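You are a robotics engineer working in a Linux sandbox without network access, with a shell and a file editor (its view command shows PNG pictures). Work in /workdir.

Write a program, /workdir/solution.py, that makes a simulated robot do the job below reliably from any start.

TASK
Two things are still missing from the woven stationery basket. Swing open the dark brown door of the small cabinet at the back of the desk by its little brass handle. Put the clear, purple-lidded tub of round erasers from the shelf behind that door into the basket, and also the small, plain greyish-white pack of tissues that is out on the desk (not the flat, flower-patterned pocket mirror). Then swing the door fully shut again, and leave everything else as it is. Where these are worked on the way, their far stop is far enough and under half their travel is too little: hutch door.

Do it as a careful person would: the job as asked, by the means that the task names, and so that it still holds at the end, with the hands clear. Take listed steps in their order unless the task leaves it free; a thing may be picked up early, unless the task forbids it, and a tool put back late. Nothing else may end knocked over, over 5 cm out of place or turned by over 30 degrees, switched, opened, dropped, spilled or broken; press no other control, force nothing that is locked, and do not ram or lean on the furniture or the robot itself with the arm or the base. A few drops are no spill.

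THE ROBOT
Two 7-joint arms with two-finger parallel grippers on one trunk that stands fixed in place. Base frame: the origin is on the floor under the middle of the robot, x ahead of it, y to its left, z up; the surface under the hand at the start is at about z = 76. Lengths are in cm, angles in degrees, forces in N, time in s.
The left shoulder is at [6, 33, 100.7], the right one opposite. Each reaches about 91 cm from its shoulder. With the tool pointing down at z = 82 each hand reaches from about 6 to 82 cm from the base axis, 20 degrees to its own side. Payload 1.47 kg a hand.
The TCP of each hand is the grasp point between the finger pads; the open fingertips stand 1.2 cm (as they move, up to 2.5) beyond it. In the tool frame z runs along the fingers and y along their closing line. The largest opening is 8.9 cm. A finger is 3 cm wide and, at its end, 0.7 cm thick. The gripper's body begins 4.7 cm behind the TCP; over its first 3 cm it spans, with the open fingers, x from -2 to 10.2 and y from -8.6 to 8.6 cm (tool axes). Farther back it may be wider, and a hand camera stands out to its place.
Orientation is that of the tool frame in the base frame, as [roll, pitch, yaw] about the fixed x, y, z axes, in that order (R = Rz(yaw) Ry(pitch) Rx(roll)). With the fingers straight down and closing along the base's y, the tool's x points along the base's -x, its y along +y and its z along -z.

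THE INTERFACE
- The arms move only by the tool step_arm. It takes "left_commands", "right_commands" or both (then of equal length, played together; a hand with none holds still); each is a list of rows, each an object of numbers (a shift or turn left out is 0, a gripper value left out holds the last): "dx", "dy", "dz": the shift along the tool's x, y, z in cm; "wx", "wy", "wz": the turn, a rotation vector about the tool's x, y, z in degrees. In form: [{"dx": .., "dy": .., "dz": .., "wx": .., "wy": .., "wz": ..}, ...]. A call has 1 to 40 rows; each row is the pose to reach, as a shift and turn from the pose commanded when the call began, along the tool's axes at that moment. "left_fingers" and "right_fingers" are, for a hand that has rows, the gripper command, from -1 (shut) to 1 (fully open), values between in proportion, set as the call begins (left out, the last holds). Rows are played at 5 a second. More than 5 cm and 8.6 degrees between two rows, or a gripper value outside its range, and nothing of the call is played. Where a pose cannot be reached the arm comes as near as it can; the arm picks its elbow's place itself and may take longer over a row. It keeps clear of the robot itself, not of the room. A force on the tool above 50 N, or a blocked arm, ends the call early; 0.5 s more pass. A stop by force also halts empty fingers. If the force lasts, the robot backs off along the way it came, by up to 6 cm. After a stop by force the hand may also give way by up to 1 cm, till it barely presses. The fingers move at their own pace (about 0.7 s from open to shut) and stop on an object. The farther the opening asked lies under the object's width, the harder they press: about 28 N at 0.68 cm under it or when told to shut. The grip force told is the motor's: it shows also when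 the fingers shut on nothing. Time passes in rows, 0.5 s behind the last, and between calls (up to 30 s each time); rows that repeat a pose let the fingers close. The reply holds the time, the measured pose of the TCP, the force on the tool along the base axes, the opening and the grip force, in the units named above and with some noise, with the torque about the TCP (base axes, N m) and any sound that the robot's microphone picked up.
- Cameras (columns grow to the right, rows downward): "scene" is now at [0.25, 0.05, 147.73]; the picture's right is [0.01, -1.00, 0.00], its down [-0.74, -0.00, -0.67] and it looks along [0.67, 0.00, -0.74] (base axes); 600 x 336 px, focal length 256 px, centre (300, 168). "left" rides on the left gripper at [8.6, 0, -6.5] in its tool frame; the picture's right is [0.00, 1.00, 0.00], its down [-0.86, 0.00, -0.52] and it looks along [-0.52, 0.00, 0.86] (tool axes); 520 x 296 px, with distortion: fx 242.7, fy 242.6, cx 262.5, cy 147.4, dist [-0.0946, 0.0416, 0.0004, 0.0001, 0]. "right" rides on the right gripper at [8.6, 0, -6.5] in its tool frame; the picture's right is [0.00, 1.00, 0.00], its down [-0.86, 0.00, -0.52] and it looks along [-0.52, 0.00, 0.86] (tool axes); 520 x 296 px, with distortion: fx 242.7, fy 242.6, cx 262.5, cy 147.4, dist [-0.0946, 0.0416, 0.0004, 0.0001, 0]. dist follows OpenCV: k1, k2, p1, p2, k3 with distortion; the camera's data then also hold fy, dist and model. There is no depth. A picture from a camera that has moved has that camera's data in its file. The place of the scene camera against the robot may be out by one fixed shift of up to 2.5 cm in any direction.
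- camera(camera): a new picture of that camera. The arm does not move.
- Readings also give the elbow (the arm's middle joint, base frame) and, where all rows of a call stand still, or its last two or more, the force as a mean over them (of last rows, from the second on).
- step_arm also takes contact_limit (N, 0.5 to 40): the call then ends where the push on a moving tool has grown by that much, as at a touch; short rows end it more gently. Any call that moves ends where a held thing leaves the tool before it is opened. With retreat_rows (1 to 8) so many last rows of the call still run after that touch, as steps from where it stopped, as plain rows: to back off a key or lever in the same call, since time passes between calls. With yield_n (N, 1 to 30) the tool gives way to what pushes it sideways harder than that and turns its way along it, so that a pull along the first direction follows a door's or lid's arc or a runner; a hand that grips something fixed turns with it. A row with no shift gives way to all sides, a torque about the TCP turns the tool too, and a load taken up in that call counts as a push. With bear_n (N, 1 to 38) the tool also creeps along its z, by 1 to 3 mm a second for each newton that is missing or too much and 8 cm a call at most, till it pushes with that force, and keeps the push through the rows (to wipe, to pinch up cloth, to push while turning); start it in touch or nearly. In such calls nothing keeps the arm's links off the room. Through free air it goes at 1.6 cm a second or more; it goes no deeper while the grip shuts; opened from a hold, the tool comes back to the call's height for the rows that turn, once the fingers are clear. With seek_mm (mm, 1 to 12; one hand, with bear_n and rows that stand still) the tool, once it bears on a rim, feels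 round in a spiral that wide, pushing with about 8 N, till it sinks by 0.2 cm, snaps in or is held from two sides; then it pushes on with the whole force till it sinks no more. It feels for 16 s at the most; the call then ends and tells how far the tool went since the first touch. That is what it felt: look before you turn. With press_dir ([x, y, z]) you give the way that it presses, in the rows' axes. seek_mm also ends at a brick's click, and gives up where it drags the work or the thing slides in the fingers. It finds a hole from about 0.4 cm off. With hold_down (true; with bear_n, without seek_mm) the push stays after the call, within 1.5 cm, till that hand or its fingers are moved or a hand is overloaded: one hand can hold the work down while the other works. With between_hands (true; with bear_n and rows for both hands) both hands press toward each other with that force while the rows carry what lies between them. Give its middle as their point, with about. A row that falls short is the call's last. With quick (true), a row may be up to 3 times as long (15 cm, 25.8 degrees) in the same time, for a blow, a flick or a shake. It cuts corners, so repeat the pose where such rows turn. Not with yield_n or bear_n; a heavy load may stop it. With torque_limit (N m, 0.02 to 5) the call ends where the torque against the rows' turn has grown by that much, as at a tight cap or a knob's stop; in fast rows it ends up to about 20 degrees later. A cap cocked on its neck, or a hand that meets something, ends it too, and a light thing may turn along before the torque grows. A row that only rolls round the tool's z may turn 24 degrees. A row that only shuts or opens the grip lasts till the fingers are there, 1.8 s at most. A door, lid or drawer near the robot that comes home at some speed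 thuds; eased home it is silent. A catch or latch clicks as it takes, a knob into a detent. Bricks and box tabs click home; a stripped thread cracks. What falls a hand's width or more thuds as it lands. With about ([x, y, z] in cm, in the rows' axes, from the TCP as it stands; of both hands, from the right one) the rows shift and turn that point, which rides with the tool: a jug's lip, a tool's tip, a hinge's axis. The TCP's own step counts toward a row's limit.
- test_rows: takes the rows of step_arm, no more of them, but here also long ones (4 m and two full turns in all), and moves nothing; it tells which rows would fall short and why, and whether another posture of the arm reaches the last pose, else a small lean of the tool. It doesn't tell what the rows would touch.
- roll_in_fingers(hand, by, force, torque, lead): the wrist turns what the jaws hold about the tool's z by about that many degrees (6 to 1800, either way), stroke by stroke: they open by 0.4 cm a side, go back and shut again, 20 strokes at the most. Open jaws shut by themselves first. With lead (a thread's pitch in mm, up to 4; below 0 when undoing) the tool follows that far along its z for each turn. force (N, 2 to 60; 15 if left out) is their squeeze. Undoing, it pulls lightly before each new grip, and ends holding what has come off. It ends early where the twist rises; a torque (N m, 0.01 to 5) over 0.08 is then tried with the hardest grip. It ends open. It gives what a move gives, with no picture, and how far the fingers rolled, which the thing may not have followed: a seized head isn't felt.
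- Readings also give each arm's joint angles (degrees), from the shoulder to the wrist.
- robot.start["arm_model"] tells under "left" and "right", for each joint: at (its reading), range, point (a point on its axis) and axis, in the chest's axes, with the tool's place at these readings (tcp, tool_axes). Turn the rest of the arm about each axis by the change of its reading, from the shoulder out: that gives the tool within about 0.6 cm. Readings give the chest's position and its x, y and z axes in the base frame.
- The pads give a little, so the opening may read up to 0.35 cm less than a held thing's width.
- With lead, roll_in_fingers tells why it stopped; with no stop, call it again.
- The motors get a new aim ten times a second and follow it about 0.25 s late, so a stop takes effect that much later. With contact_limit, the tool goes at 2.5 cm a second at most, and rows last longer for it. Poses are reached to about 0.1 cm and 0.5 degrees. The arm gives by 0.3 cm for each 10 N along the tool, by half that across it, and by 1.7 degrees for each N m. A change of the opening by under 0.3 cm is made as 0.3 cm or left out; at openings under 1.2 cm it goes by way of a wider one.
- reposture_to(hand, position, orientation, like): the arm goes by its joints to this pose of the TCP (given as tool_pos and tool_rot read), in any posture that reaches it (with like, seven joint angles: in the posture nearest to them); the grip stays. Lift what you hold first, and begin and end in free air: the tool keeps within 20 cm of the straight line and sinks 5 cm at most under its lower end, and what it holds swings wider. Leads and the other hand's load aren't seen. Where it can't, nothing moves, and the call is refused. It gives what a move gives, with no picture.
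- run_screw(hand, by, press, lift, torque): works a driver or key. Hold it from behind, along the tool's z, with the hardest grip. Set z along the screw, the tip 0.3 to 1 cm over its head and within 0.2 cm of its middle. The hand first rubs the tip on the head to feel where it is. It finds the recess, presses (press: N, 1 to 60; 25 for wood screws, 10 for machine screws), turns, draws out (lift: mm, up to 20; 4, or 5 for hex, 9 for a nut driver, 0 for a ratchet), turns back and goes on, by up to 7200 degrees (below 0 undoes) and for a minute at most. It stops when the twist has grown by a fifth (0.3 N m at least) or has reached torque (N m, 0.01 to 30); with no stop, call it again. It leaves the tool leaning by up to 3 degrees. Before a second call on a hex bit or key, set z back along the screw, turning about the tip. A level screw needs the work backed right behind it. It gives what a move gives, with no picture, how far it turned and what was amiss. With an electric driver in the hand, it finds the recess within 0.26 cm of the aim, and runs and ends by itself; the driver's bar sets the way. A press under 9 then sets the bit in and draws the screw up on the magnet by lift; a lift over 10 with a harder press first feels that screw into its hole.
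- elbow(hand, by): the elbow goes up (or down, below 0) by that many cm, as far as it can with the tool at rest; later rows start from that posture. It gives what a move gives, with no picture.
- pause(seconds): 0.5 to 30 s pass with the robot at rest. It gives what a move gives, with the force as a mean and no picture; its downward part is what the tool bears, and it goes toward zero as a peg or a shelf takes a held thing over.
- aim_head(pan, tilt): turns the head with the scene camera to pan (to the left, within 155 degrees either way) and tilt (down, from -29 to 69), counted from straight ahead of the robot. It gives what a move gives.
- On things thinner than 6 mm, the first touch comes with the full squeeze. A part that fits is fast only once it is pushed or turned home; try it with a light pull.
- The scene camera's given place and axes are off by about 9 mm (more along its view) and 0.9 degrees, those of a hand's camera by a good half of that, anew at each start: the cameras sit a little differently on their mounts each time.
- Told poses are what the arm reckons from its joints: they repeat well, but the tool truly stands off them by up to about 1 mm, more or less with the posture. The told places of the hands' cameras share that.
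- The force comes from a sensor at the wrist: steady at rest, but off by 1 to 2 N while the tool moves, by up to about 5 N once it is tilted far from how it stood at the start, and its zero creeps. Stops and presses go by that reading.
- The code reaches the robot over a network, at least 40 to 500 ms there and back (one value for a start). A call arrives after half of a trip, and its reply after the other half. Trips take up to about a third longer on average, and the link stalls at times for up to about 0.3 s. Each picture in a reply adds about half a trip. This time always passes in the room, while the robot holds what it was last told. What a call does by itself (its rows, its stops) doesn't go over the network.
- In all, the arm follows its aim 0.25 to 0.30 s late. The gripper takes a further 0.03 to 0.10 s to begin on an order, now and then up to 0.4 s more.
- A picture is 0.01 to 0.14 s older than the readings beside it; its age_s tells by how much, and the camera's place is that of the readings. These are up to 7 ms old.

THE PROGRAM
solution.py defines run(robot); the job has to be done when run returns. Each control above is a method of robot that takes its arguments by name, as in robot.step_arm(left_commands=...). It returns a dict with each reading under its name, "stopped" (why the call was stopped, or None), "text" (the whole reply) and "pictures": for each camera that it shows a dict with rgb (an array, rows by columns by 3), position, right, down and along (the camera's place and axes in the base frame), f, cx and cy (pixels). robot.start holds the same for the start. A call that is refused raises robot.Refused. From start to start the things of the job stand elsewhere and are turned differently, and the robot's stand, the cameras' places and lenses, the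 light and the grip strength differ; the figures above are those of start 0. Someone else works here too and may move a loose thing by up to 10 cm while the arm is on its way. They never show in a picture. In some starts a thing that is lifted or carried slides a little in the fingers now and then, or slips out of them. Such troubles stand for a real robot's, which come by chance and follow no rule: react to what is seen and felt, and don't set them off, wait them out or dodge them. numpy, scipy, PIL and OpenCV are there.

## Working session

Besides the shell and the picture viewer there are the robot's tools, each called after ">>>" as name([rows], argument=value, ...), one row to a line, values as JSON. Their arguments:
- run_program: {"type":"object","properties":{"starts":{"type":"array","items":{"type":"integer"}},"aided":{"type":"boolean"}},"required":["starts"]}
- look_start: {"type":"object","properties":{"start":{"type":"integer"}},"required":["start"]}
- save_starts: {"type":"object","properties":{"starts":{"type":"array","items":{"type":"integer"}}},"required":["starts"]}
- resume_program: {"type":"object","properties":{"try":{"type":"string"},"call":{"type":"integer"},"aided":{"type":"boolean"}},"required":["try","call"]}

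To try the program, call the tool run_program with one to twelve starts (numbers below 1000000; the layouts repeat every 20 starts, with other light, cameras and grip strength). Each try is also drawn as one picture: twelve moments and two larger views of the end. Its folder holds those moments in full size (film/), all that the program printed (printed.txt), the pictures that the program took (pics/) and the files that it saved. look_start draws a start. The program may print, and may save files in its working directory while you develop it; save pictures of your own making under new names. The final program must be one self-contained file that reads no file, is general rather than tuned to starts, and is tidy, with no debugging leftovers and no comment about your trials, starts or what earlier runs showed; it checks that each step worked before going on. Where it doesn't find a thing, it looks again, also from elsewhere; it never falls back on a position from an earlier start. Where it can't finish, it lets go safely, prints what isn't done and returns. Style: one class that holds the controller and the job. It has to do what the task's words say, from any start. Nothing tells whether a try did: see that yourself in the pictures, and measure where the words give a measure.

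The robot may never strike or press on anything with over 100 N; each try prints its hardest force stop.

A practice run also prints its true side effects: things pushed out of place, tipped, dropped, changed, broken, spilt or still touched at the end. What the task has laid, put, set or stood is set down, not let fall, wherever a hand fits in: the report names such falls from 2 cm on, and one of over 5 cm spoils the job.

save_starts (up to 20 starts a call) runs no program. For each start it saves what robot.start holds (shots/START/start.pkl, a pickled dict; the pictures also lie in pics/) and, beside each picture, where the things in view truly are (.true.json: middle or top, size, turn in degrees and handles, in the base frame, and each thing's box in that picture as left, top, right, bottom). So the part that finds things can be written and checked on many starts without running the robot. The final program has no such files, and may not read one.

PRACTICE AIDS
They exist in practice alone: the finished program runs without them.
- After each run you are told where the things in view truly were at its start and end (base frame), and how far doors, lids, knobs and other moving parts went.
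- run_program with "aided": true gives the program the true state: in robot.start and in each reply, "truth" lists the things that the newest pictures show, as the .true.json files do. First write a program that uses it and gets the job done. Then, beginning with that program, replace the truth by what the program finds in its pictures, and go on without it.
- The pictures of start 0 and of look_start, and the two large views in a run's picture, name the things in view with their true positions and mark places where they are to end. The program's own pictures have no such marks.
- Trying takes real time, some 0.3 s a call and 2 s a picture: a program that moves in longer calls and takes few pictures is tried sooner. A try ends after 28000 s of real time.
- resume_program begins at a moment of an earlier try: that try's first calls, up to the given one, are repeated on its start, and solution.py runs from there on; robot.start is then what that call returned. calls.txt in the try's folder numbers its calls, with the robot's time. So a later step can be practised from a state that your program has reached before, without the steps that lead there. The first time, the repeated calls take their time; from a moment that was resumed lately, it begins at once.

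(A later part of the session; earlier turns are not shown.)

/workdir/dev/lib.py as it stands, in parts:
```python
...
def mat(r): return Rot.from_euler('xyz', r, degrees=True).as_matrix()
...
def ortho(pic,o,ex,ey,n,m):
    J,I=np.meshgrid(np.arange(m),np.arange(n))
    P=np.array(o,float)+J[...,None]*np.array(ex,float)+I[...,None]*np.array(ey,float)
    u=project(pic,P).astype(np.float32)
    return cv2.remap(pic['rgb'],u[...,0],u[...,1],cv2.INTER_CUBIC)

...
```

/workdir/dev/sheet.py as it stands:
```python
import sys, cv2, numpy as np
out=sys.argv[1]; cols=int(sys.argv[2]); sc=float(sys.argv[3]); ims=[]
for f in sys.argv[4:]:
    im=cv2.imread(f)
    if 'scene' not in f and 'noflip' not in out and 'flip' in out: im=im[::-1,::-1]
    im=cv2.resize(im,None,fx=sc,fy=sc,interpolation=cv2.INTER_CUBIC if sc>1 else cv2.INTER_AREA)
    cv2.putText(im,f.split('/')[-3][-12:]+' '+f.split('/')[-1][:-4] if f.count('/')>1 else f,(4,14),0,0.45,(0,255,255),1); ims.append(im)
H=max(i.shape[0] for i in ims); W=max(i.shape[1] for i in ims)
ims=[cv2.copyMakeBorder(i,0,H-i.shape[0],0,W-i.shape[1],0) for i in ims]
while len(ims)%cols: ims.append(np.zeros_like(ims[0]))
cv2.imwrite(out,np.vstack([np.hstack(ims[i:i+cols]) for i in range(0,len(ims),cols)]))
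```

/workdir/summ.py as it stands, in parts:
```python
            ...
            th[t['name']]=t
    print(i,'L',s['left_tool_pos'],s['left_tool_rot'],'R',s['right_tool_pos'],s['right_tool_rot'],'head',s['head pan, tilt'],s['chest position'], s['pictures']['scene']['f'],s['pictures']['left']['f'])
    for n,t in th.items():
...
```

View /workdir/pics/a.png

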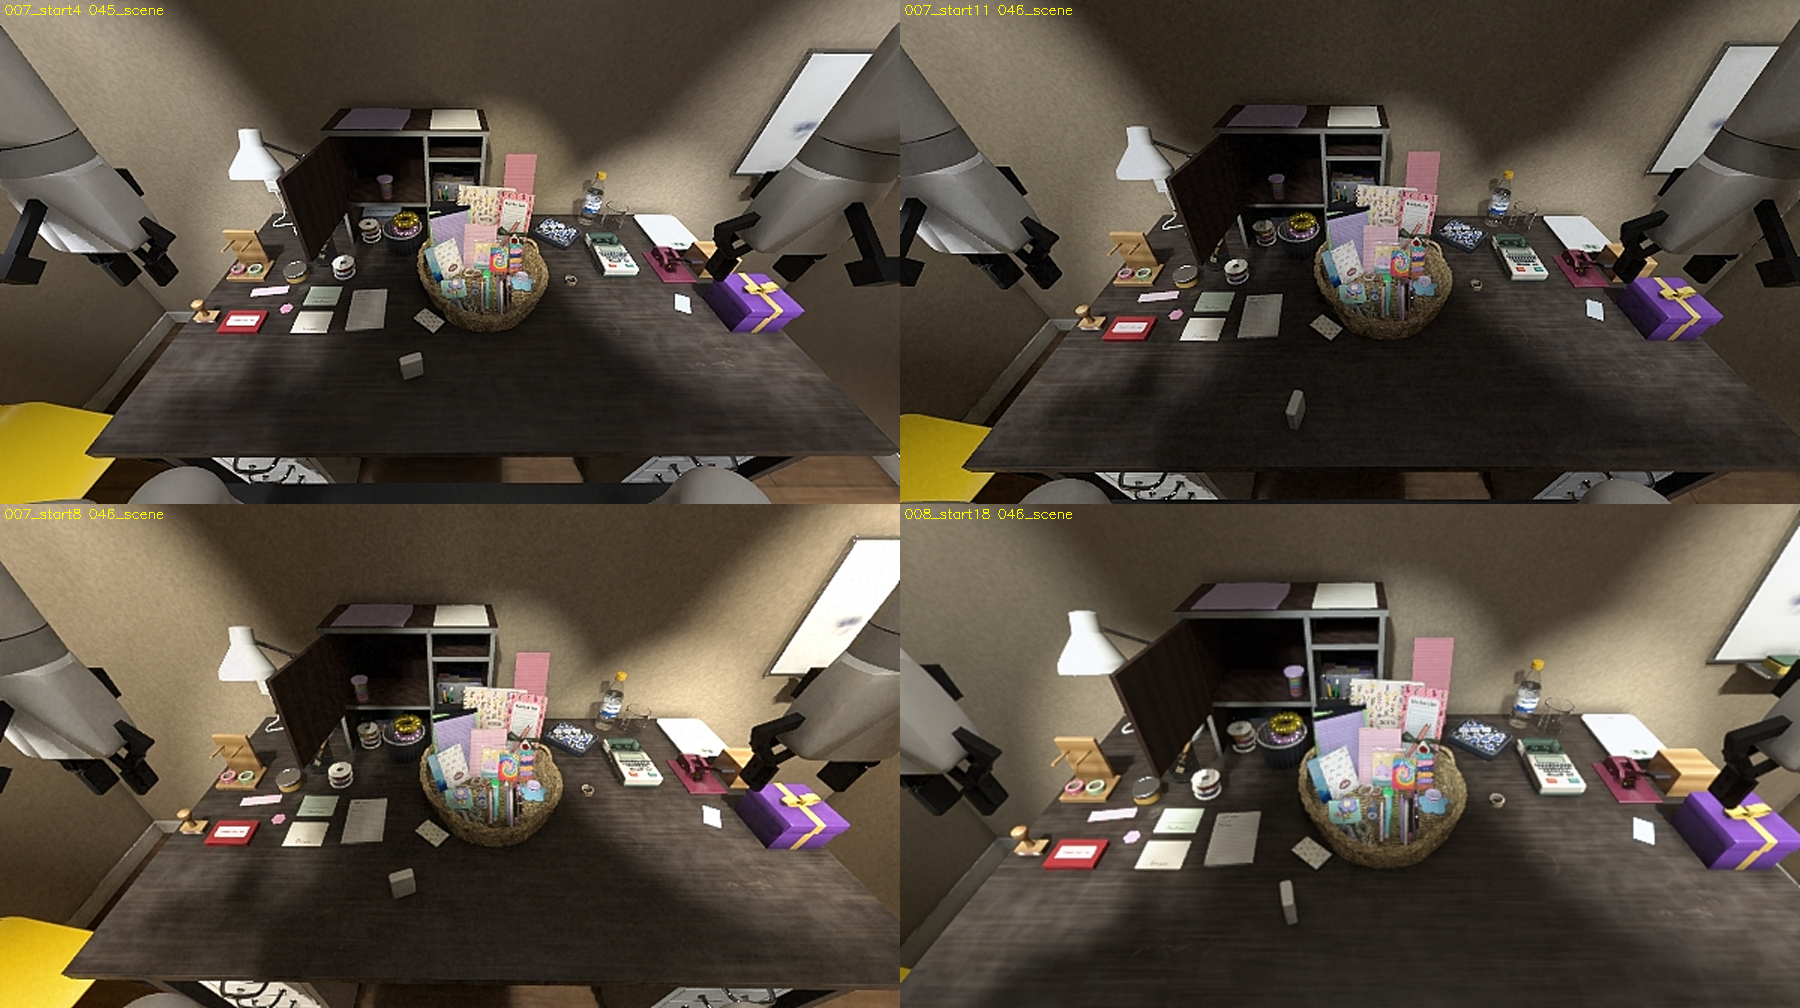

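```bash
cd /workdir/dev; cat > o.py <<'E'
from lib import *
ims=[]
def view(n,ax):
    pic=pickle.load(open(f'../runs/009_start1/{n}_scene.pkl','rb')); l=pic['last']
    p=np.array(l['left_tool_pos']); R=mat(l['left_tool_rot']); s=0.04
    ez=R[:,2]; e=R[:,ax]*np.sign(R[2,ax])
    o=p-ez*(28)+e*11
    im=ortho(pic,o,ez*s,-e*s,int(22/s),int(32/s))[...,::-1].copy()
    im=(255*(im/255)**0.6).astype(np.uint8)
    for z in range(-28,5,2):
        cv2.putText(im,str(z),(int((z+28)/s),12),0,.4,(0,255,255),1)
        for y in range(-10,11,2):
            cv2.circle(im,(int((z+28)/s),int((11-y)/s)),2 if z and y else 3,(0,0,255) if z and y else (0,255,0),-1)
    return im
ims=[view('w89',1),view('w60',1),view('w44',1),view('side',0)]
cv2.imwrite('../pics/a.png',np.vstack([np.hstack(ims[:2]),np.hstack(ims[2:])]))
E
python3 o.py; cd ..; python3 dev/sheet.py pics/b.png 3 1.0 $(ls runs/009_start1/pics/*scene.png | tail -3)
```

```text
(no output)
```

View /workdir/pics/a.png

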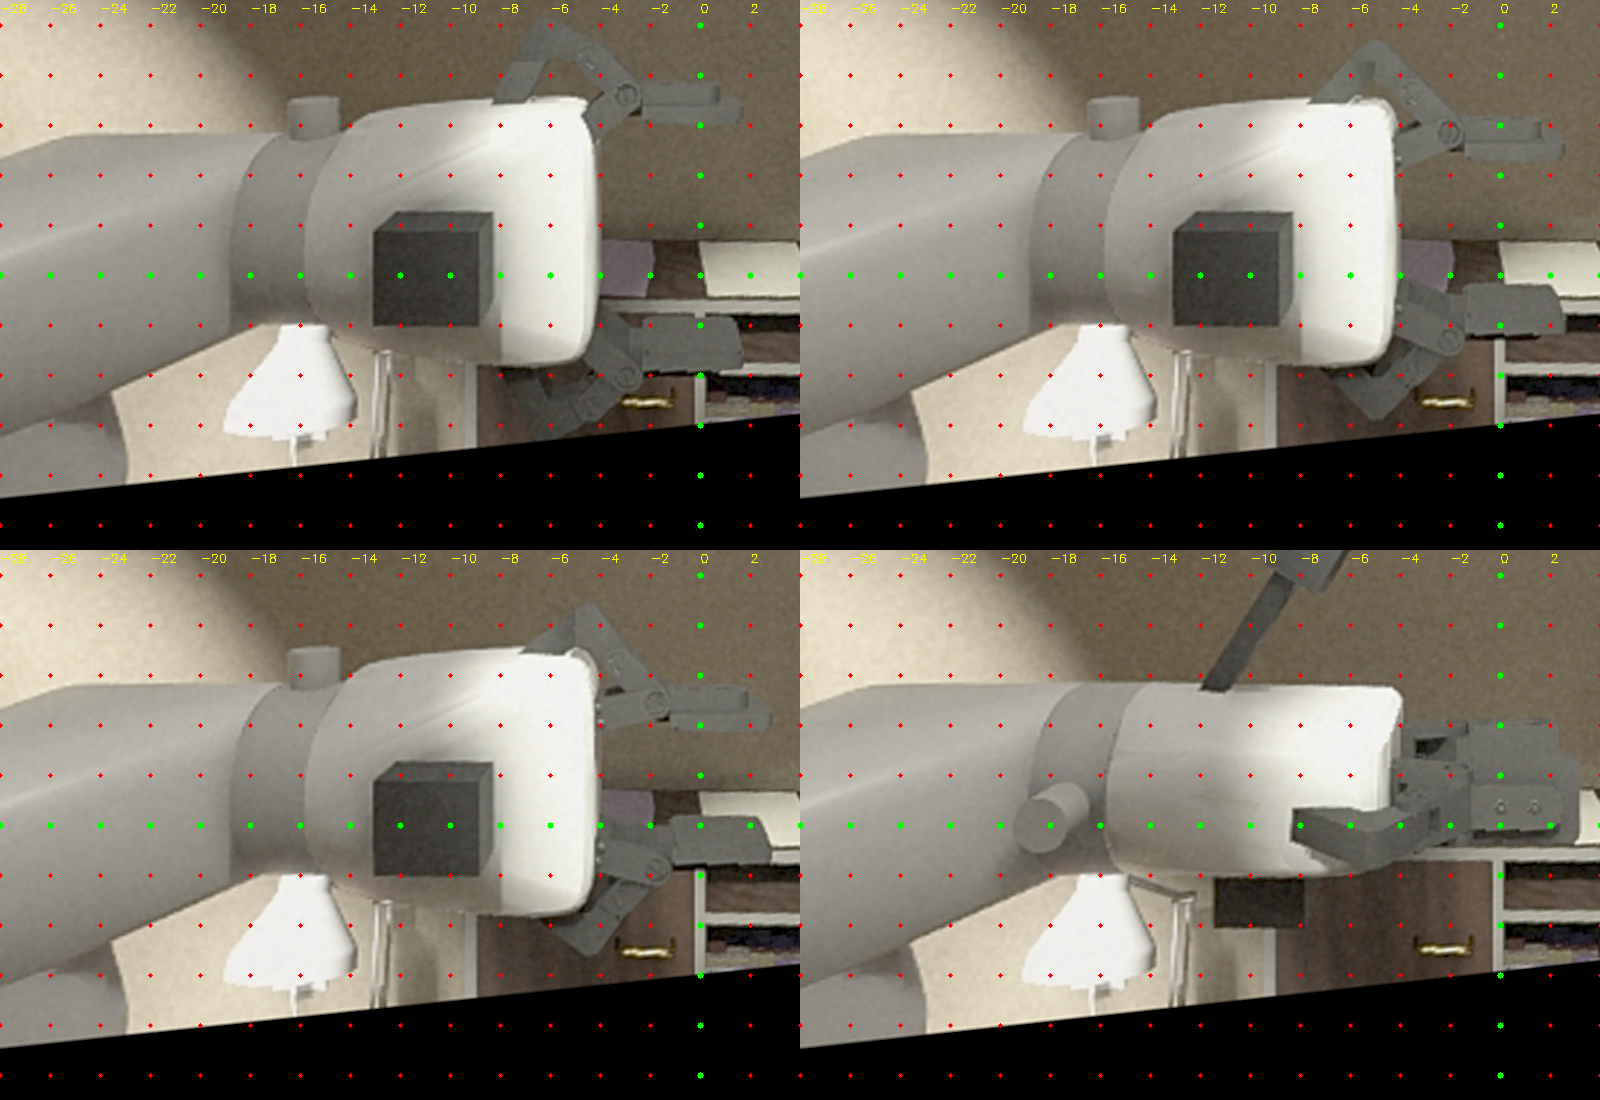

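View /workdir/pics/b.png

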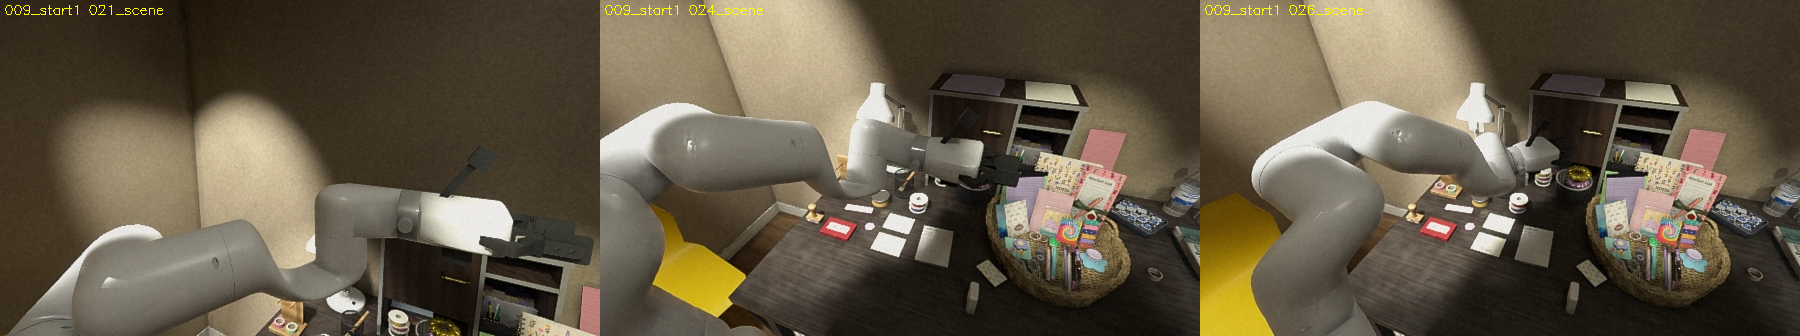

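```bash
cd /workdir/dev; cat > o.py <<'E'
from lib import *
import sys
def load(f): return pickle.load(open('../runs/'+f,'rb'))
def front(pic,X,dy=0,s=0.05):
    y0,z0=40+dy,121
    im=ortho(pic,[X,y0,z0],[0,-s,0],[0,0,-s],int(33/s),int(40/s))[...,::-1].copy()
    im=(255*(im/255)**0.55).astype(np.uint8)
    for y in range(0,41,2):
        cv2.putText(im,str(y),(int((40-y)/s),10),0,.35,(0,255,255),1)
        for z in range(90,121,2):
            cv2.circle(im,(int((40-y)/s),int((z0-z)/s)),1,(0,0,255),-1)
            if y==40: cv2.putText(im,str(z),(0,int((z0-z)/s)),0,.35,(0,255,255),1)
    return im
ims=[front(load('003_start0/p09_left.pkl'),88.9),front(load('003_start0/p07_left.pkl'),88.9),front(load('004_start0/p09_right.pkl'),88.9),front(load('004_start0/p08_right.pkl'),88.9)]
cv2.imwrite('../pics/a.png',np.vstack([np.hstack(ims[:2]),np.hstack(ims[2:])]))
E
ls ../runs/004_start0/*.pkl; python3 o.py
```

```text
../runs/004_start0/p00_left.pkl
../runs/004_start0/p01_left.pkl
../runs/004_start0/p02_left.pkl
../runs/004_start0/p03_left.pkl
../runs/004_start0/p04_scene.pkl
../runs/004_start0/p05_left.pkl
../runs/004_start0/p06_scene.pkl
../runs/004_start0/p07_right.pkl
../runs/004_start0/p08_right.pkl
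../runs/004_start0/p09_right.pkl
```

View /workdir/pics/a.png

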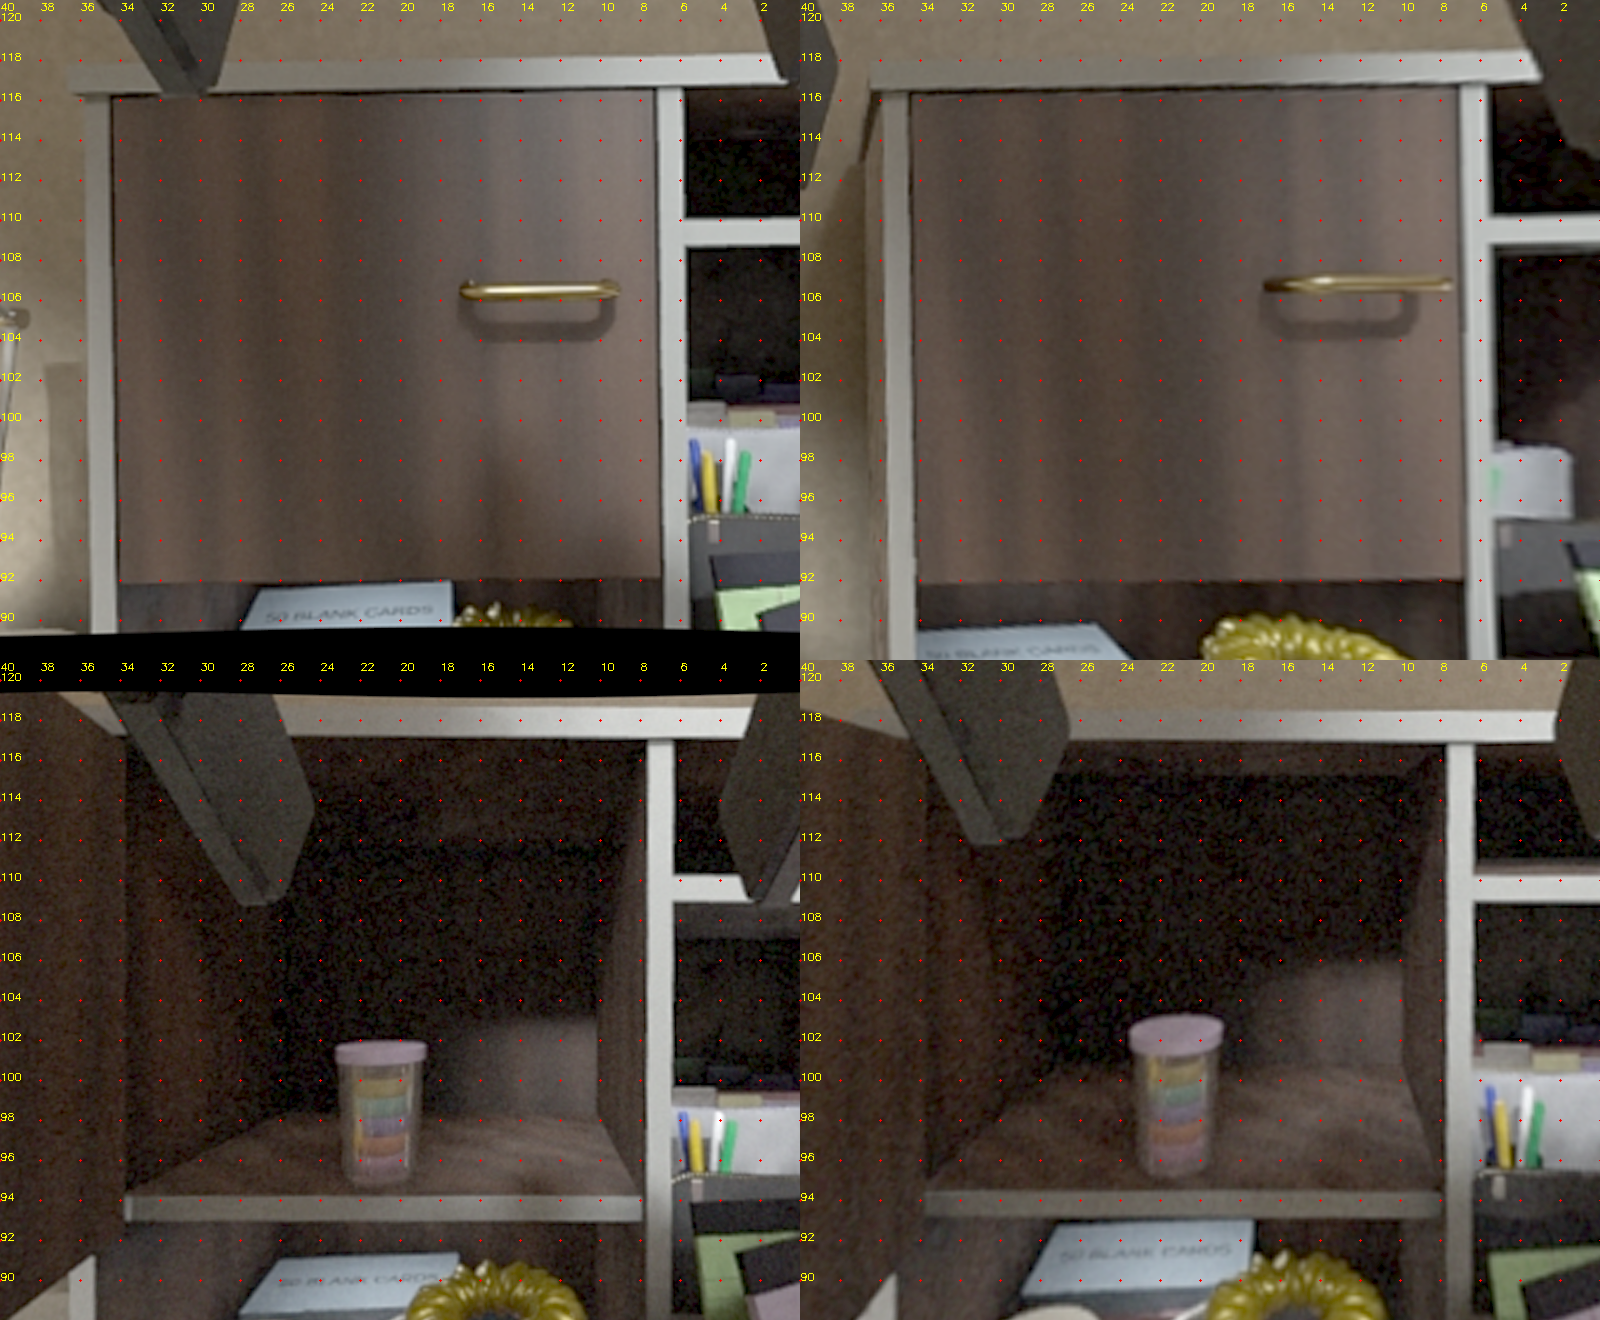

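```bash
cd /workdir && ls && ls dev runs && cat dev/lib.py && cat dev/e4.py
```

```text
dev
pics
runs
shots
solution.py
start0
summ.py
dev:
e1.py
e2.py
e3.py
e4.py
e5.py
ikexp.py
lib.py
o.py
sheet.py

runs:
002_start9
003_start0
004_start0
005_start1
005_start5
005_start9
006_start16
006_start2
007_start10
007_start11
007_start12
007_start3
007_start4
007_start6
007_start7
007_start8
008_start13
008_start14
008_start15
008_start17
008_start18
008_start19
009_start1
import time, pickle
import numpy as np, cv2
from scipy.spatial.transform import Rotation as Rot

def rpy(R): return Rot.from_matrix(R).as_euler('xyz', degrees=True)
def mat(r): return Rot.from_euler('xyz', r, degrees=True).as_matrix()
def frame(z, x):
    z=np.array(z,float); z/=np.linalg.norm(z); x=np.array(x,float); x-=z*(x@z); x/=np.linalg.norm(x)
    return np.column_stack([x,np.cross(z,x),z])
def Rz(a): return Rot.from_euler('z',a,degrees=True).as_matrix()
def Ry(a): return Rot.from_euler('y',a,degrees=True).as_matrix()
def Rx(a): return Rot.from_euler('x',a,degrees=True).as_matrix()

class Arm:
    def __init__(s, m, chest):
        s.at=np.array(m['at']); s.lim=np.array(m['range']); s.pt=np.array(m['point'])+chest
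        s.ax=np.array(m['axis']); s.ax/=np.linalg.norm(s.ax,axis=1)[:,None]
        s.tcp=np.array(m['tcp'])+chest; s.R=np.array(m['tool_axes']).T
        u,_,v=np.linalg.svd(s.R); s.R=u@v
    def fk(s,q):
        Rs=Rot.from_rotvec(s.ax*np.radians(np.array(q)-s.at)[:,None]).as_matrix()
        R=np.eye(3); t=np.zeros(3); P=[];A=[]
        for i in range(7):
            P.append(R@s.pt[i]+t); A.append(R@s.ax[i])
            t=t+R@(s.pt[i]-Rs[i]@s.pt[i]); R=R@Rs[i]
        return R@s.tcp+t, R@s.R, np.array(P), np.array(A)
    def ik(s,p,R,q,it=100):
        q=np.array(q,float)
        for _ in range(it):
            tp,tR,P,A=s.fk(q)
            e=np.r_[p-tp, 20*Rot.from_matrix(R@tR.T).as_rotvec()]
            n=np.linalg.norm(e)
            if n<0.02: break
            J=np.vstack([np.cross(A,tp-P).T,20*A.T])
            dq=np.degrees(J.T@np.linalg.solve(J@J.T+(1+0.5*n)*np.eye(6),e))
            dq*=min(1,15/np.abs(dq).max())
            q=np.clip(q+dq,s.lim[:,0]+2,s.lim[:,1]-2)
        return q,n

class Base:
    def __init__(s, robot):
        s.r=robot; s.last=dict(robot.start); s.n=0; s.log=[]
        s.arm={h:Arm(robot.start['arm_model'][h],np.array(robot.start['chest position'])) for h in('left','right')}
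    def take(s,rep):
        s.last.update(rep); return rep
    def pose(s,h): return np.array(s.last[h+'_tool_pos']), mat(s.last[h+'_tool_rot'])
    def show(s,h,tag=''):
        l=s.last
        print(tag,h,'t',l['clock'],'pos',l[h+'_tool_pos'],'rot',l[h+'_tool_rot'],'F',l[h+'_force'],'M',l[h+'_moment'],'w',l[h+'_grip_width'],l[h+'_gripper_force'],'q',l[h+'_joint angles'],'el',l[h+'_elbow'],'STOP',l['stopped'])
    def rows(s,h,way,step=4.0,turn=7.0):
        p0,R0=s.pose(h); rows=[]; pa,Ra=p0,R0
        for p,R in way:
            p=np.array(p,float)
            rv=Rot.from_matrix(Ra.T@R).as_rotvec()
            n=max(1,int(np.ceil(max(np.linalg.norm(p-pa)/step,np.degrees(np.linalg.norm(rv))/turn))))
            for k in range(1,n+1):
                rows.append((pa+(p-pa)*k/n, Ra@Rot.from_rotvec(rv*k/n).as_matrix()))
            pa,Ra=p,R
        return rows
    def rel(s,h,rows):
        p0,R0=s.pose(h); out=[]
        for p,R in rows:
            d=R0.T@(p-p0); w=Rot.from_matrix(R0.T@R).as_rotvec(degrees=True)
            out.append(dict(zip(('dx','dy','dz','wx','wy','wz'),map(float,np.r_[d,w]))))
        return out
    def path(s,h,way,step=4.0,turn=7.0,fingers=None,**kw):
        rows=s.rows(h,way,step,turn)
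        while rows:
            a={h+'_commands':s.rel(h,rows[:40])}; rows=rows[40:]
            if fingers is not None: a[h+'_fingers']=fingers
            rep=s.take(s.r.step_arm(**a,**kw))
            if rep['stopped']: print('STOPPED',rep['stopped']); break
        return rep
    def move(s,h,p,R=None,**kw):
        if R is None: R=s.pose(h)[1]
        return s.path(h,[(p,R)],**kw)
    def grip(s,h,v,n=1):
        return s.take(s.r.step_arm(**{h+'_commands':[{}]*n,h+'_fingers':v}))
    def repost(s,h,p,R,like=None):
        a=dict(hand=h,position=[float(v) for v in p],orientation=[float(v) for v in rpy(R)])
        if like is not None: a['like']=[float(v) for v in like]
        return s.take(s.r.reposture_to(**a))
    def snap(s,c,tag=None):
        rep=s.r.camera(camera=c); s.take(rep); pic=rep['pictures'][c]
        tag=tag or 'p%02d'%s.n; s.n+=1
        pickle.dump(dict(pic,truth=rep.get('truth'),last={k:v for k,v in s.last.items() if k not in('pictures','text')}),open(f'{tag}_{c}.pkl','wb'))
        return pic
    def truth(s,name):
        for t in s.last.get('truth',[]):
            if name in t['name']: return t

from scipy.optimize import least_squares
def solve(arm,p,R,like,w=(0.2,0.05,1,0.05,1,0.05,0.02),wr=1.0,q0=None):
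    like=np.array(like,float); w=np.array(w)*0.003
    def res(q):
        tp,tR,_,_=arm.fk(q)
        return np.r_[tp-p, 20*wr*Rot.from_matrix(tR@R.T).as_rotvec(), w*(q-like)]
    lo,hi=arm.lim[:,0]+3,arm.lim[:,1]-3
    r=least_squares(res,np.clip(like if q0 is None else q0,lo+.1,hi-.1),bounds=(lo,hi),x_scale=10)
    return r.x,np.linalg.norm(r.fun[:6])
def side(yaw,pitch=0): return Rz(yaw)@Ry(pitch)@frame([1,0,0],[0,-1,0])
def up(yaw,pitch=0): return Rz(yaw)@Ry(pitch)@frame([1,0,0],[0,0,1])

def project(pic,P):
    d=np.asarray(P,float)-pic['position']
    z=d@pic['along']; x=d@pic['right']/z; y=d@pic['down']/z
    if 'dist' in pic:
        k1,k2,p1,p2,k3=pic['dist']; r2=np.minimum(x*x+y*y,4); g=1+r2*(k1+r2*(k2+r2*k3))
        x,y=x*g+2*p1*x*y+p2*(r2+2*x*x), y*g+p1*(r2+2*y*y)+2*p2*x*y
    u=np.stack([pic['cx']+pic['f']*x,pic['cy']+pic.get('fy',pic['f'])*y],-1)
    u[z<=0]=-1e4
    return u
def ortho(pic,o,ex,ey,n,m):
    J,I=np.meshgrid(np.arange(m),np.arange(n))
    P=np.array(o,float)+J[...,None]*np.array(ex,float)+I[...,None]*np.array(ey,float)
    u=project(pic,P).astype(np.float32)
    return cv2.remap(pic['rgb'],u[...,0],u[...,1],cv2.INTER_CUBIC)

def _q(s,h): return np.array(s.last[h+'_joint angles'])
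def _travel(s,h,q1,hop=70):
    q0=_q(s,h); n=int(np.ceil(np.abs(q1-q0).max()/hop))
    for k in range(1,n+1):
        q=q0+(q1-q0)*k/n; p,R,_,_=s.arm[h].fk(q)
        try: s.repost(h,p,R,q)
        except s.r.Refused as e: print('REFUSED',e); raise
        if np.abs(_q(s,h)-q).max()>4: print('posture off',np.round(q),_q(s,h),s.last['stopped'])
def _goto(s,h,p,R,like,**k):
    q,e=solve(s.arm[h],np.array(p,float),R,like)
    if e>0.1: print('IK err',e)
    _travel(s,h,q,**k)
Base.q=_q; Base.travel=_travel; Base.goto=_goto

def _sweep(s,h,q1,**k):
    q0=_q(s,h); n=int(np.ceil(np.abs(q1-q0).max()/6))
    way=[s.arm[h].fk(q0+(q1-q0)*i/n)[:2] for i in range(1,n+1)]
    rep=s.path(h,way,step=4.9,turn=8.4,**k)
    if np.abs(_q(s,h)-q1).max()>10: print('posture off',np.round(q1),_q(s,h),s.last['stopped'])
def _sgoto(s,h,p,R,like,**k):
    q,e=solve(s.arm[h],np.array(p,float),R,like)
    if e>0.1: print('IK err',e)
    _sweep(s,h,q,**k)
Base.sweep=_sweep; Base.sgoto=_sgoto

def run(robot):
    b=Base(robot)
    D=mat([180,0,180])
    t=[t for t in robot.start['truth'] if 'hutch' in t['name']][0]
    K=np.array([t for t in robot.start['truth'] if 'tissue' in t['name']][0]['centre'])
    B=np.array([t for t in robot.start['truth'] if 'basket' in t['name']][0]['centre'])
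    b.move('right',[30,-42,120],D); b.move('left',[30,42,120],D)
    H=np.array(t['handles'][0]); P=np.array(t['pivot']); P[2]=H[2]
    b.take(robot.aim_head(pan=0,tilt=40)); b.snap('scene','head0')
    h='left' if H[1]+8>0 else 'right'; S=np.array([6,33 if h=='left' else -33,100.7]); sg=1 if h=='left' else -1
    bear=lambda p: np.degrees(np.arctan2(p[1]-S[1],p[0]-S[0]))
    # pack and basket from above
    b.move('right',K+[0,0,22],D); b.snap('right','pack0')
    b.move('right',K+[0,0,12],D); b.snap('right','pack1')
    b.move('right',[B[0]-12,B[1],104],D); b.snap('right','bask0')
    b.move('right',[B[0]-8,B[1]-10,94],D); b.snap('right','bask1'); b.show('right')
    b.move('right',[B[0]-12,B[1]-10,104],D)
    b.move('right',[30,-42,120],D)
    amax=97 if h=='left' else 85
    y0=bear(H)-10; y1=-(amax-52)
    like=[0,0,0,120,160*sg,40,90*sg]
    R=side(y0)
    b.sgoto(h,H-26*R[:,2]+[0,0,0],R,like); b.show(h,'pre'); b.snap(h,'han0')
    b.move(h,H-14*R[:,2],R,fingers=0.0); b.show(h); b.snap(h,'han1')
    b.move(h,H-6*R[:,2],R); b.show(h); b.snap(h,'han2')
    b.move(h,H-0.8*R[:,2],R,step=1.5)
    b.grip(h,-1); b.show(h)
    for a0,a1 in((0,1),(1,4),(4,30),(30,amax)):
        way=[]
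        for a in np.linspace(a0,a1,int(np.ceil((a1-a0)/5))+1)[1:]:
            R=side(y0+(y1-y0)*a/amax); way.append((P+Rz(-a)@(H-P)-0.8*R[:,2],R))
        rep=b.path(h,way); b.show(h,a1)
    b.grip(h,0); b.show(h)
    b.move(h,b.pose(h)[0]-6*R[:,2]); b.snap(h,'han3')
    b.move(h,b.pose(h)[0]-8*R[:,2]); b.snap(h,'han4')
    b.move(h,b.pose(h)[0]+[-12,0,3]); b.show(h)
    b.sgoto(h,[30,42*sg,120],D,[60,-50,-30,105,-30,120,-160]); b.show(h); b.snap('scene','head1')
    print('TUB',b.truth('eraser tub'), P)
```

View /workdir/start0/pics/000_scene.png

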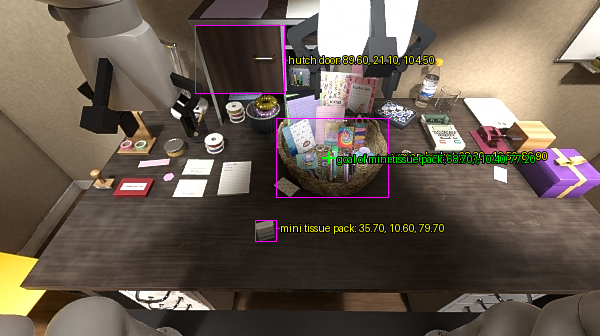

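```bash
cd /workdir && cat dev/sheet.py && cat dev/e5.py && ls runs/007_start3 runs/003_start0 runs/005_start5 && cat shots/0/pics/000_scene.true.json && python3 dev/sheet.py pics/a.png 2 1.5 runs/007_start3/bask0_right.pkl runs/007_start3/bask1_right.pkl runs/008_start17/bask0_right.pkl runs/008_start17/bask1_right.pkl
```

```text
import sys, cv2, numpy as np
out=sys.argv[1]; cols=int(sys.argv[2]); sc=float(sys.argv[3]); ims=[]
for f in sys.argv[4:]:
    im=cv2.imread(f)
    if 'scene' not in f and 'noflip' not in out and 'flip' in out: im=im[::-1,::-1]
    im=cv2.resize(im,None,fx=sc,fy=sc,interpolation=cv2.INTER_CUBIC if sc>1 else cv2.INTER_AREA)
    cv2.putText(im,f.split('/')[-3][-12:]+' '+f.split('/')[-1][:-4] if f.count('/')>1 else f,(4,14),0,0.45,(0,255,255),1); ims.append(im)
H=max(i.shape[0] for i in ims); W=max(i.shape[1] for i in ims)
ims=[cv2.copyMakeBorder(i,0,H-i.shape[0],0,W-i.shape[1],0) for i in ims]
while len(ims)%cols: ims.append(np.zeros_like(ims[0]))
cv2.imwrite(out,np.vstack([np.hstack(ims[i:i+cols]) for i in range(0,len(ims),cols)]))

def run(robot):
    b=Base(robot)
    D=mat([180,0,180])
    b.move('right',[30,-42,120],D); b.move('left',[30,42,120],D)
    b.take(robot.aim_head(pan=10,tilt=0))
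    R=frame([0,-1,0],[1,0,0])
    b.sgoto('left',[30,0,147],R,[0,0,0,90,90,90,-90]); b.show('left')
    for w in (8.9,7,6,5.4,4.4):
        b.grip('left',w/4.45-1); b.show('left'); b.snap('scene','w%d'%(w*10))
    b.move('left',[30,0,147],frame([0,-1,0],[0,0,1])); b.show('left'); b.snap('scene','side')
    b.take(robot.aim_head(pan=30,tilt=10))
    b.move('left',[42,-5,140],frame([0,-1,0],[0,0,1])); b.show('left'); b.snap('scene','arm1')
    b.take(robot.aim_head(pan=20,tilt=35))
    b.move('left',[45,0,120],frame([0,-1,0],[0,0,1])); b.show('left'); b.snap('scene','arm2')
    b.move('left',[68,10,110],frame([1,-1,0],[0,0,1])); b.show('left'); b.snap('scene','arm3')
runs/003_start0:
calls.txt
film
film.png
p00_scene.pkl
p01_right.pkl
p02_right.pkl
p03_right.pkl
p04_right.pkl
p05_right.pkl
p06_left.pkl
p07_left.pkl
p08_left.pkl
p09_left.pkl
p10_left.pkl
pics
printed.txt
solution.py

runs/005_start5:
calls.txt
film
film.png
p00_scene.pkl
p01_left.pkl
p02_left.pkl
p03_left.pkl
p04_left.pkl
p05_left.pkl
p06_left.pkl
p07_scene.pkl
p08_left.pkl
p09_left.pkl
p10_left.pkl
p11_left.pkl
p12_left.pkl
p13_scene.pkl
pics
printed.txt
solution.py

runs/007_start3:
bask0_right.pkl
bask1_right.pkl
calls.txt
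film
film.png
han0_left.pkl
han1_left.pkl
han2_left.pkl
han3_left.pkl
han4_left.pkl
head0_scene.pkl
head1_scene.pkl
pack0_right.pkl
pack1_right.pkl
pics
printed.txt
solution.py
{"time_s": 0.0, "things": [{"name": "hutch door", "centre": [89.6, 21.1, 104.5], "handles": [[86.1, 13.5, 107.0]], "moves": "turns", "axis": [0.0, 0.0, -1.0], "pivot": [88.9, 34.8, 97.0], "now": 0.0, "shut_open": [0.0, 100.0], "box": [195, 25, 284, 93]}, {"name": "woven basket", "centre": [68.3, -10.5, 80.9], "size": [41.1, 39.3, 9.8], "yaw": -90.0, "tilt": 0, "foot_top_z": [76.0, 85.8], "handles": [[79.8, -28.2, 85.2], [78.5, 8.3, 84.2]], "box": [276, 118, 388, 197]}, {"name": "mini tissue pack", "centre": [35.7, 10.6, 79.7], "size": [5.2, 2.2, 7.5], "yaw": -75.0, "tilt": 0, "foot_top_z": [76.0, 83.5], "box": [255, 220, 276, 241]}]}Traceback (most recent call last):
  File "/workdir/dev/sheet.py", line 6, in <module>
    im=cv2.resize(im,None,fx=sc,fy=sc,interpolation=cv2.INTER_CUBIC if sc>1 else cv2.INTER_AREA)
cv2.error: OpenCV(4.12.0) /io/opencv/modules/imgproc/src/resize.cpp:4208: error: (-215:Assertion failed) !ssize.empty() in function 'resize'
```

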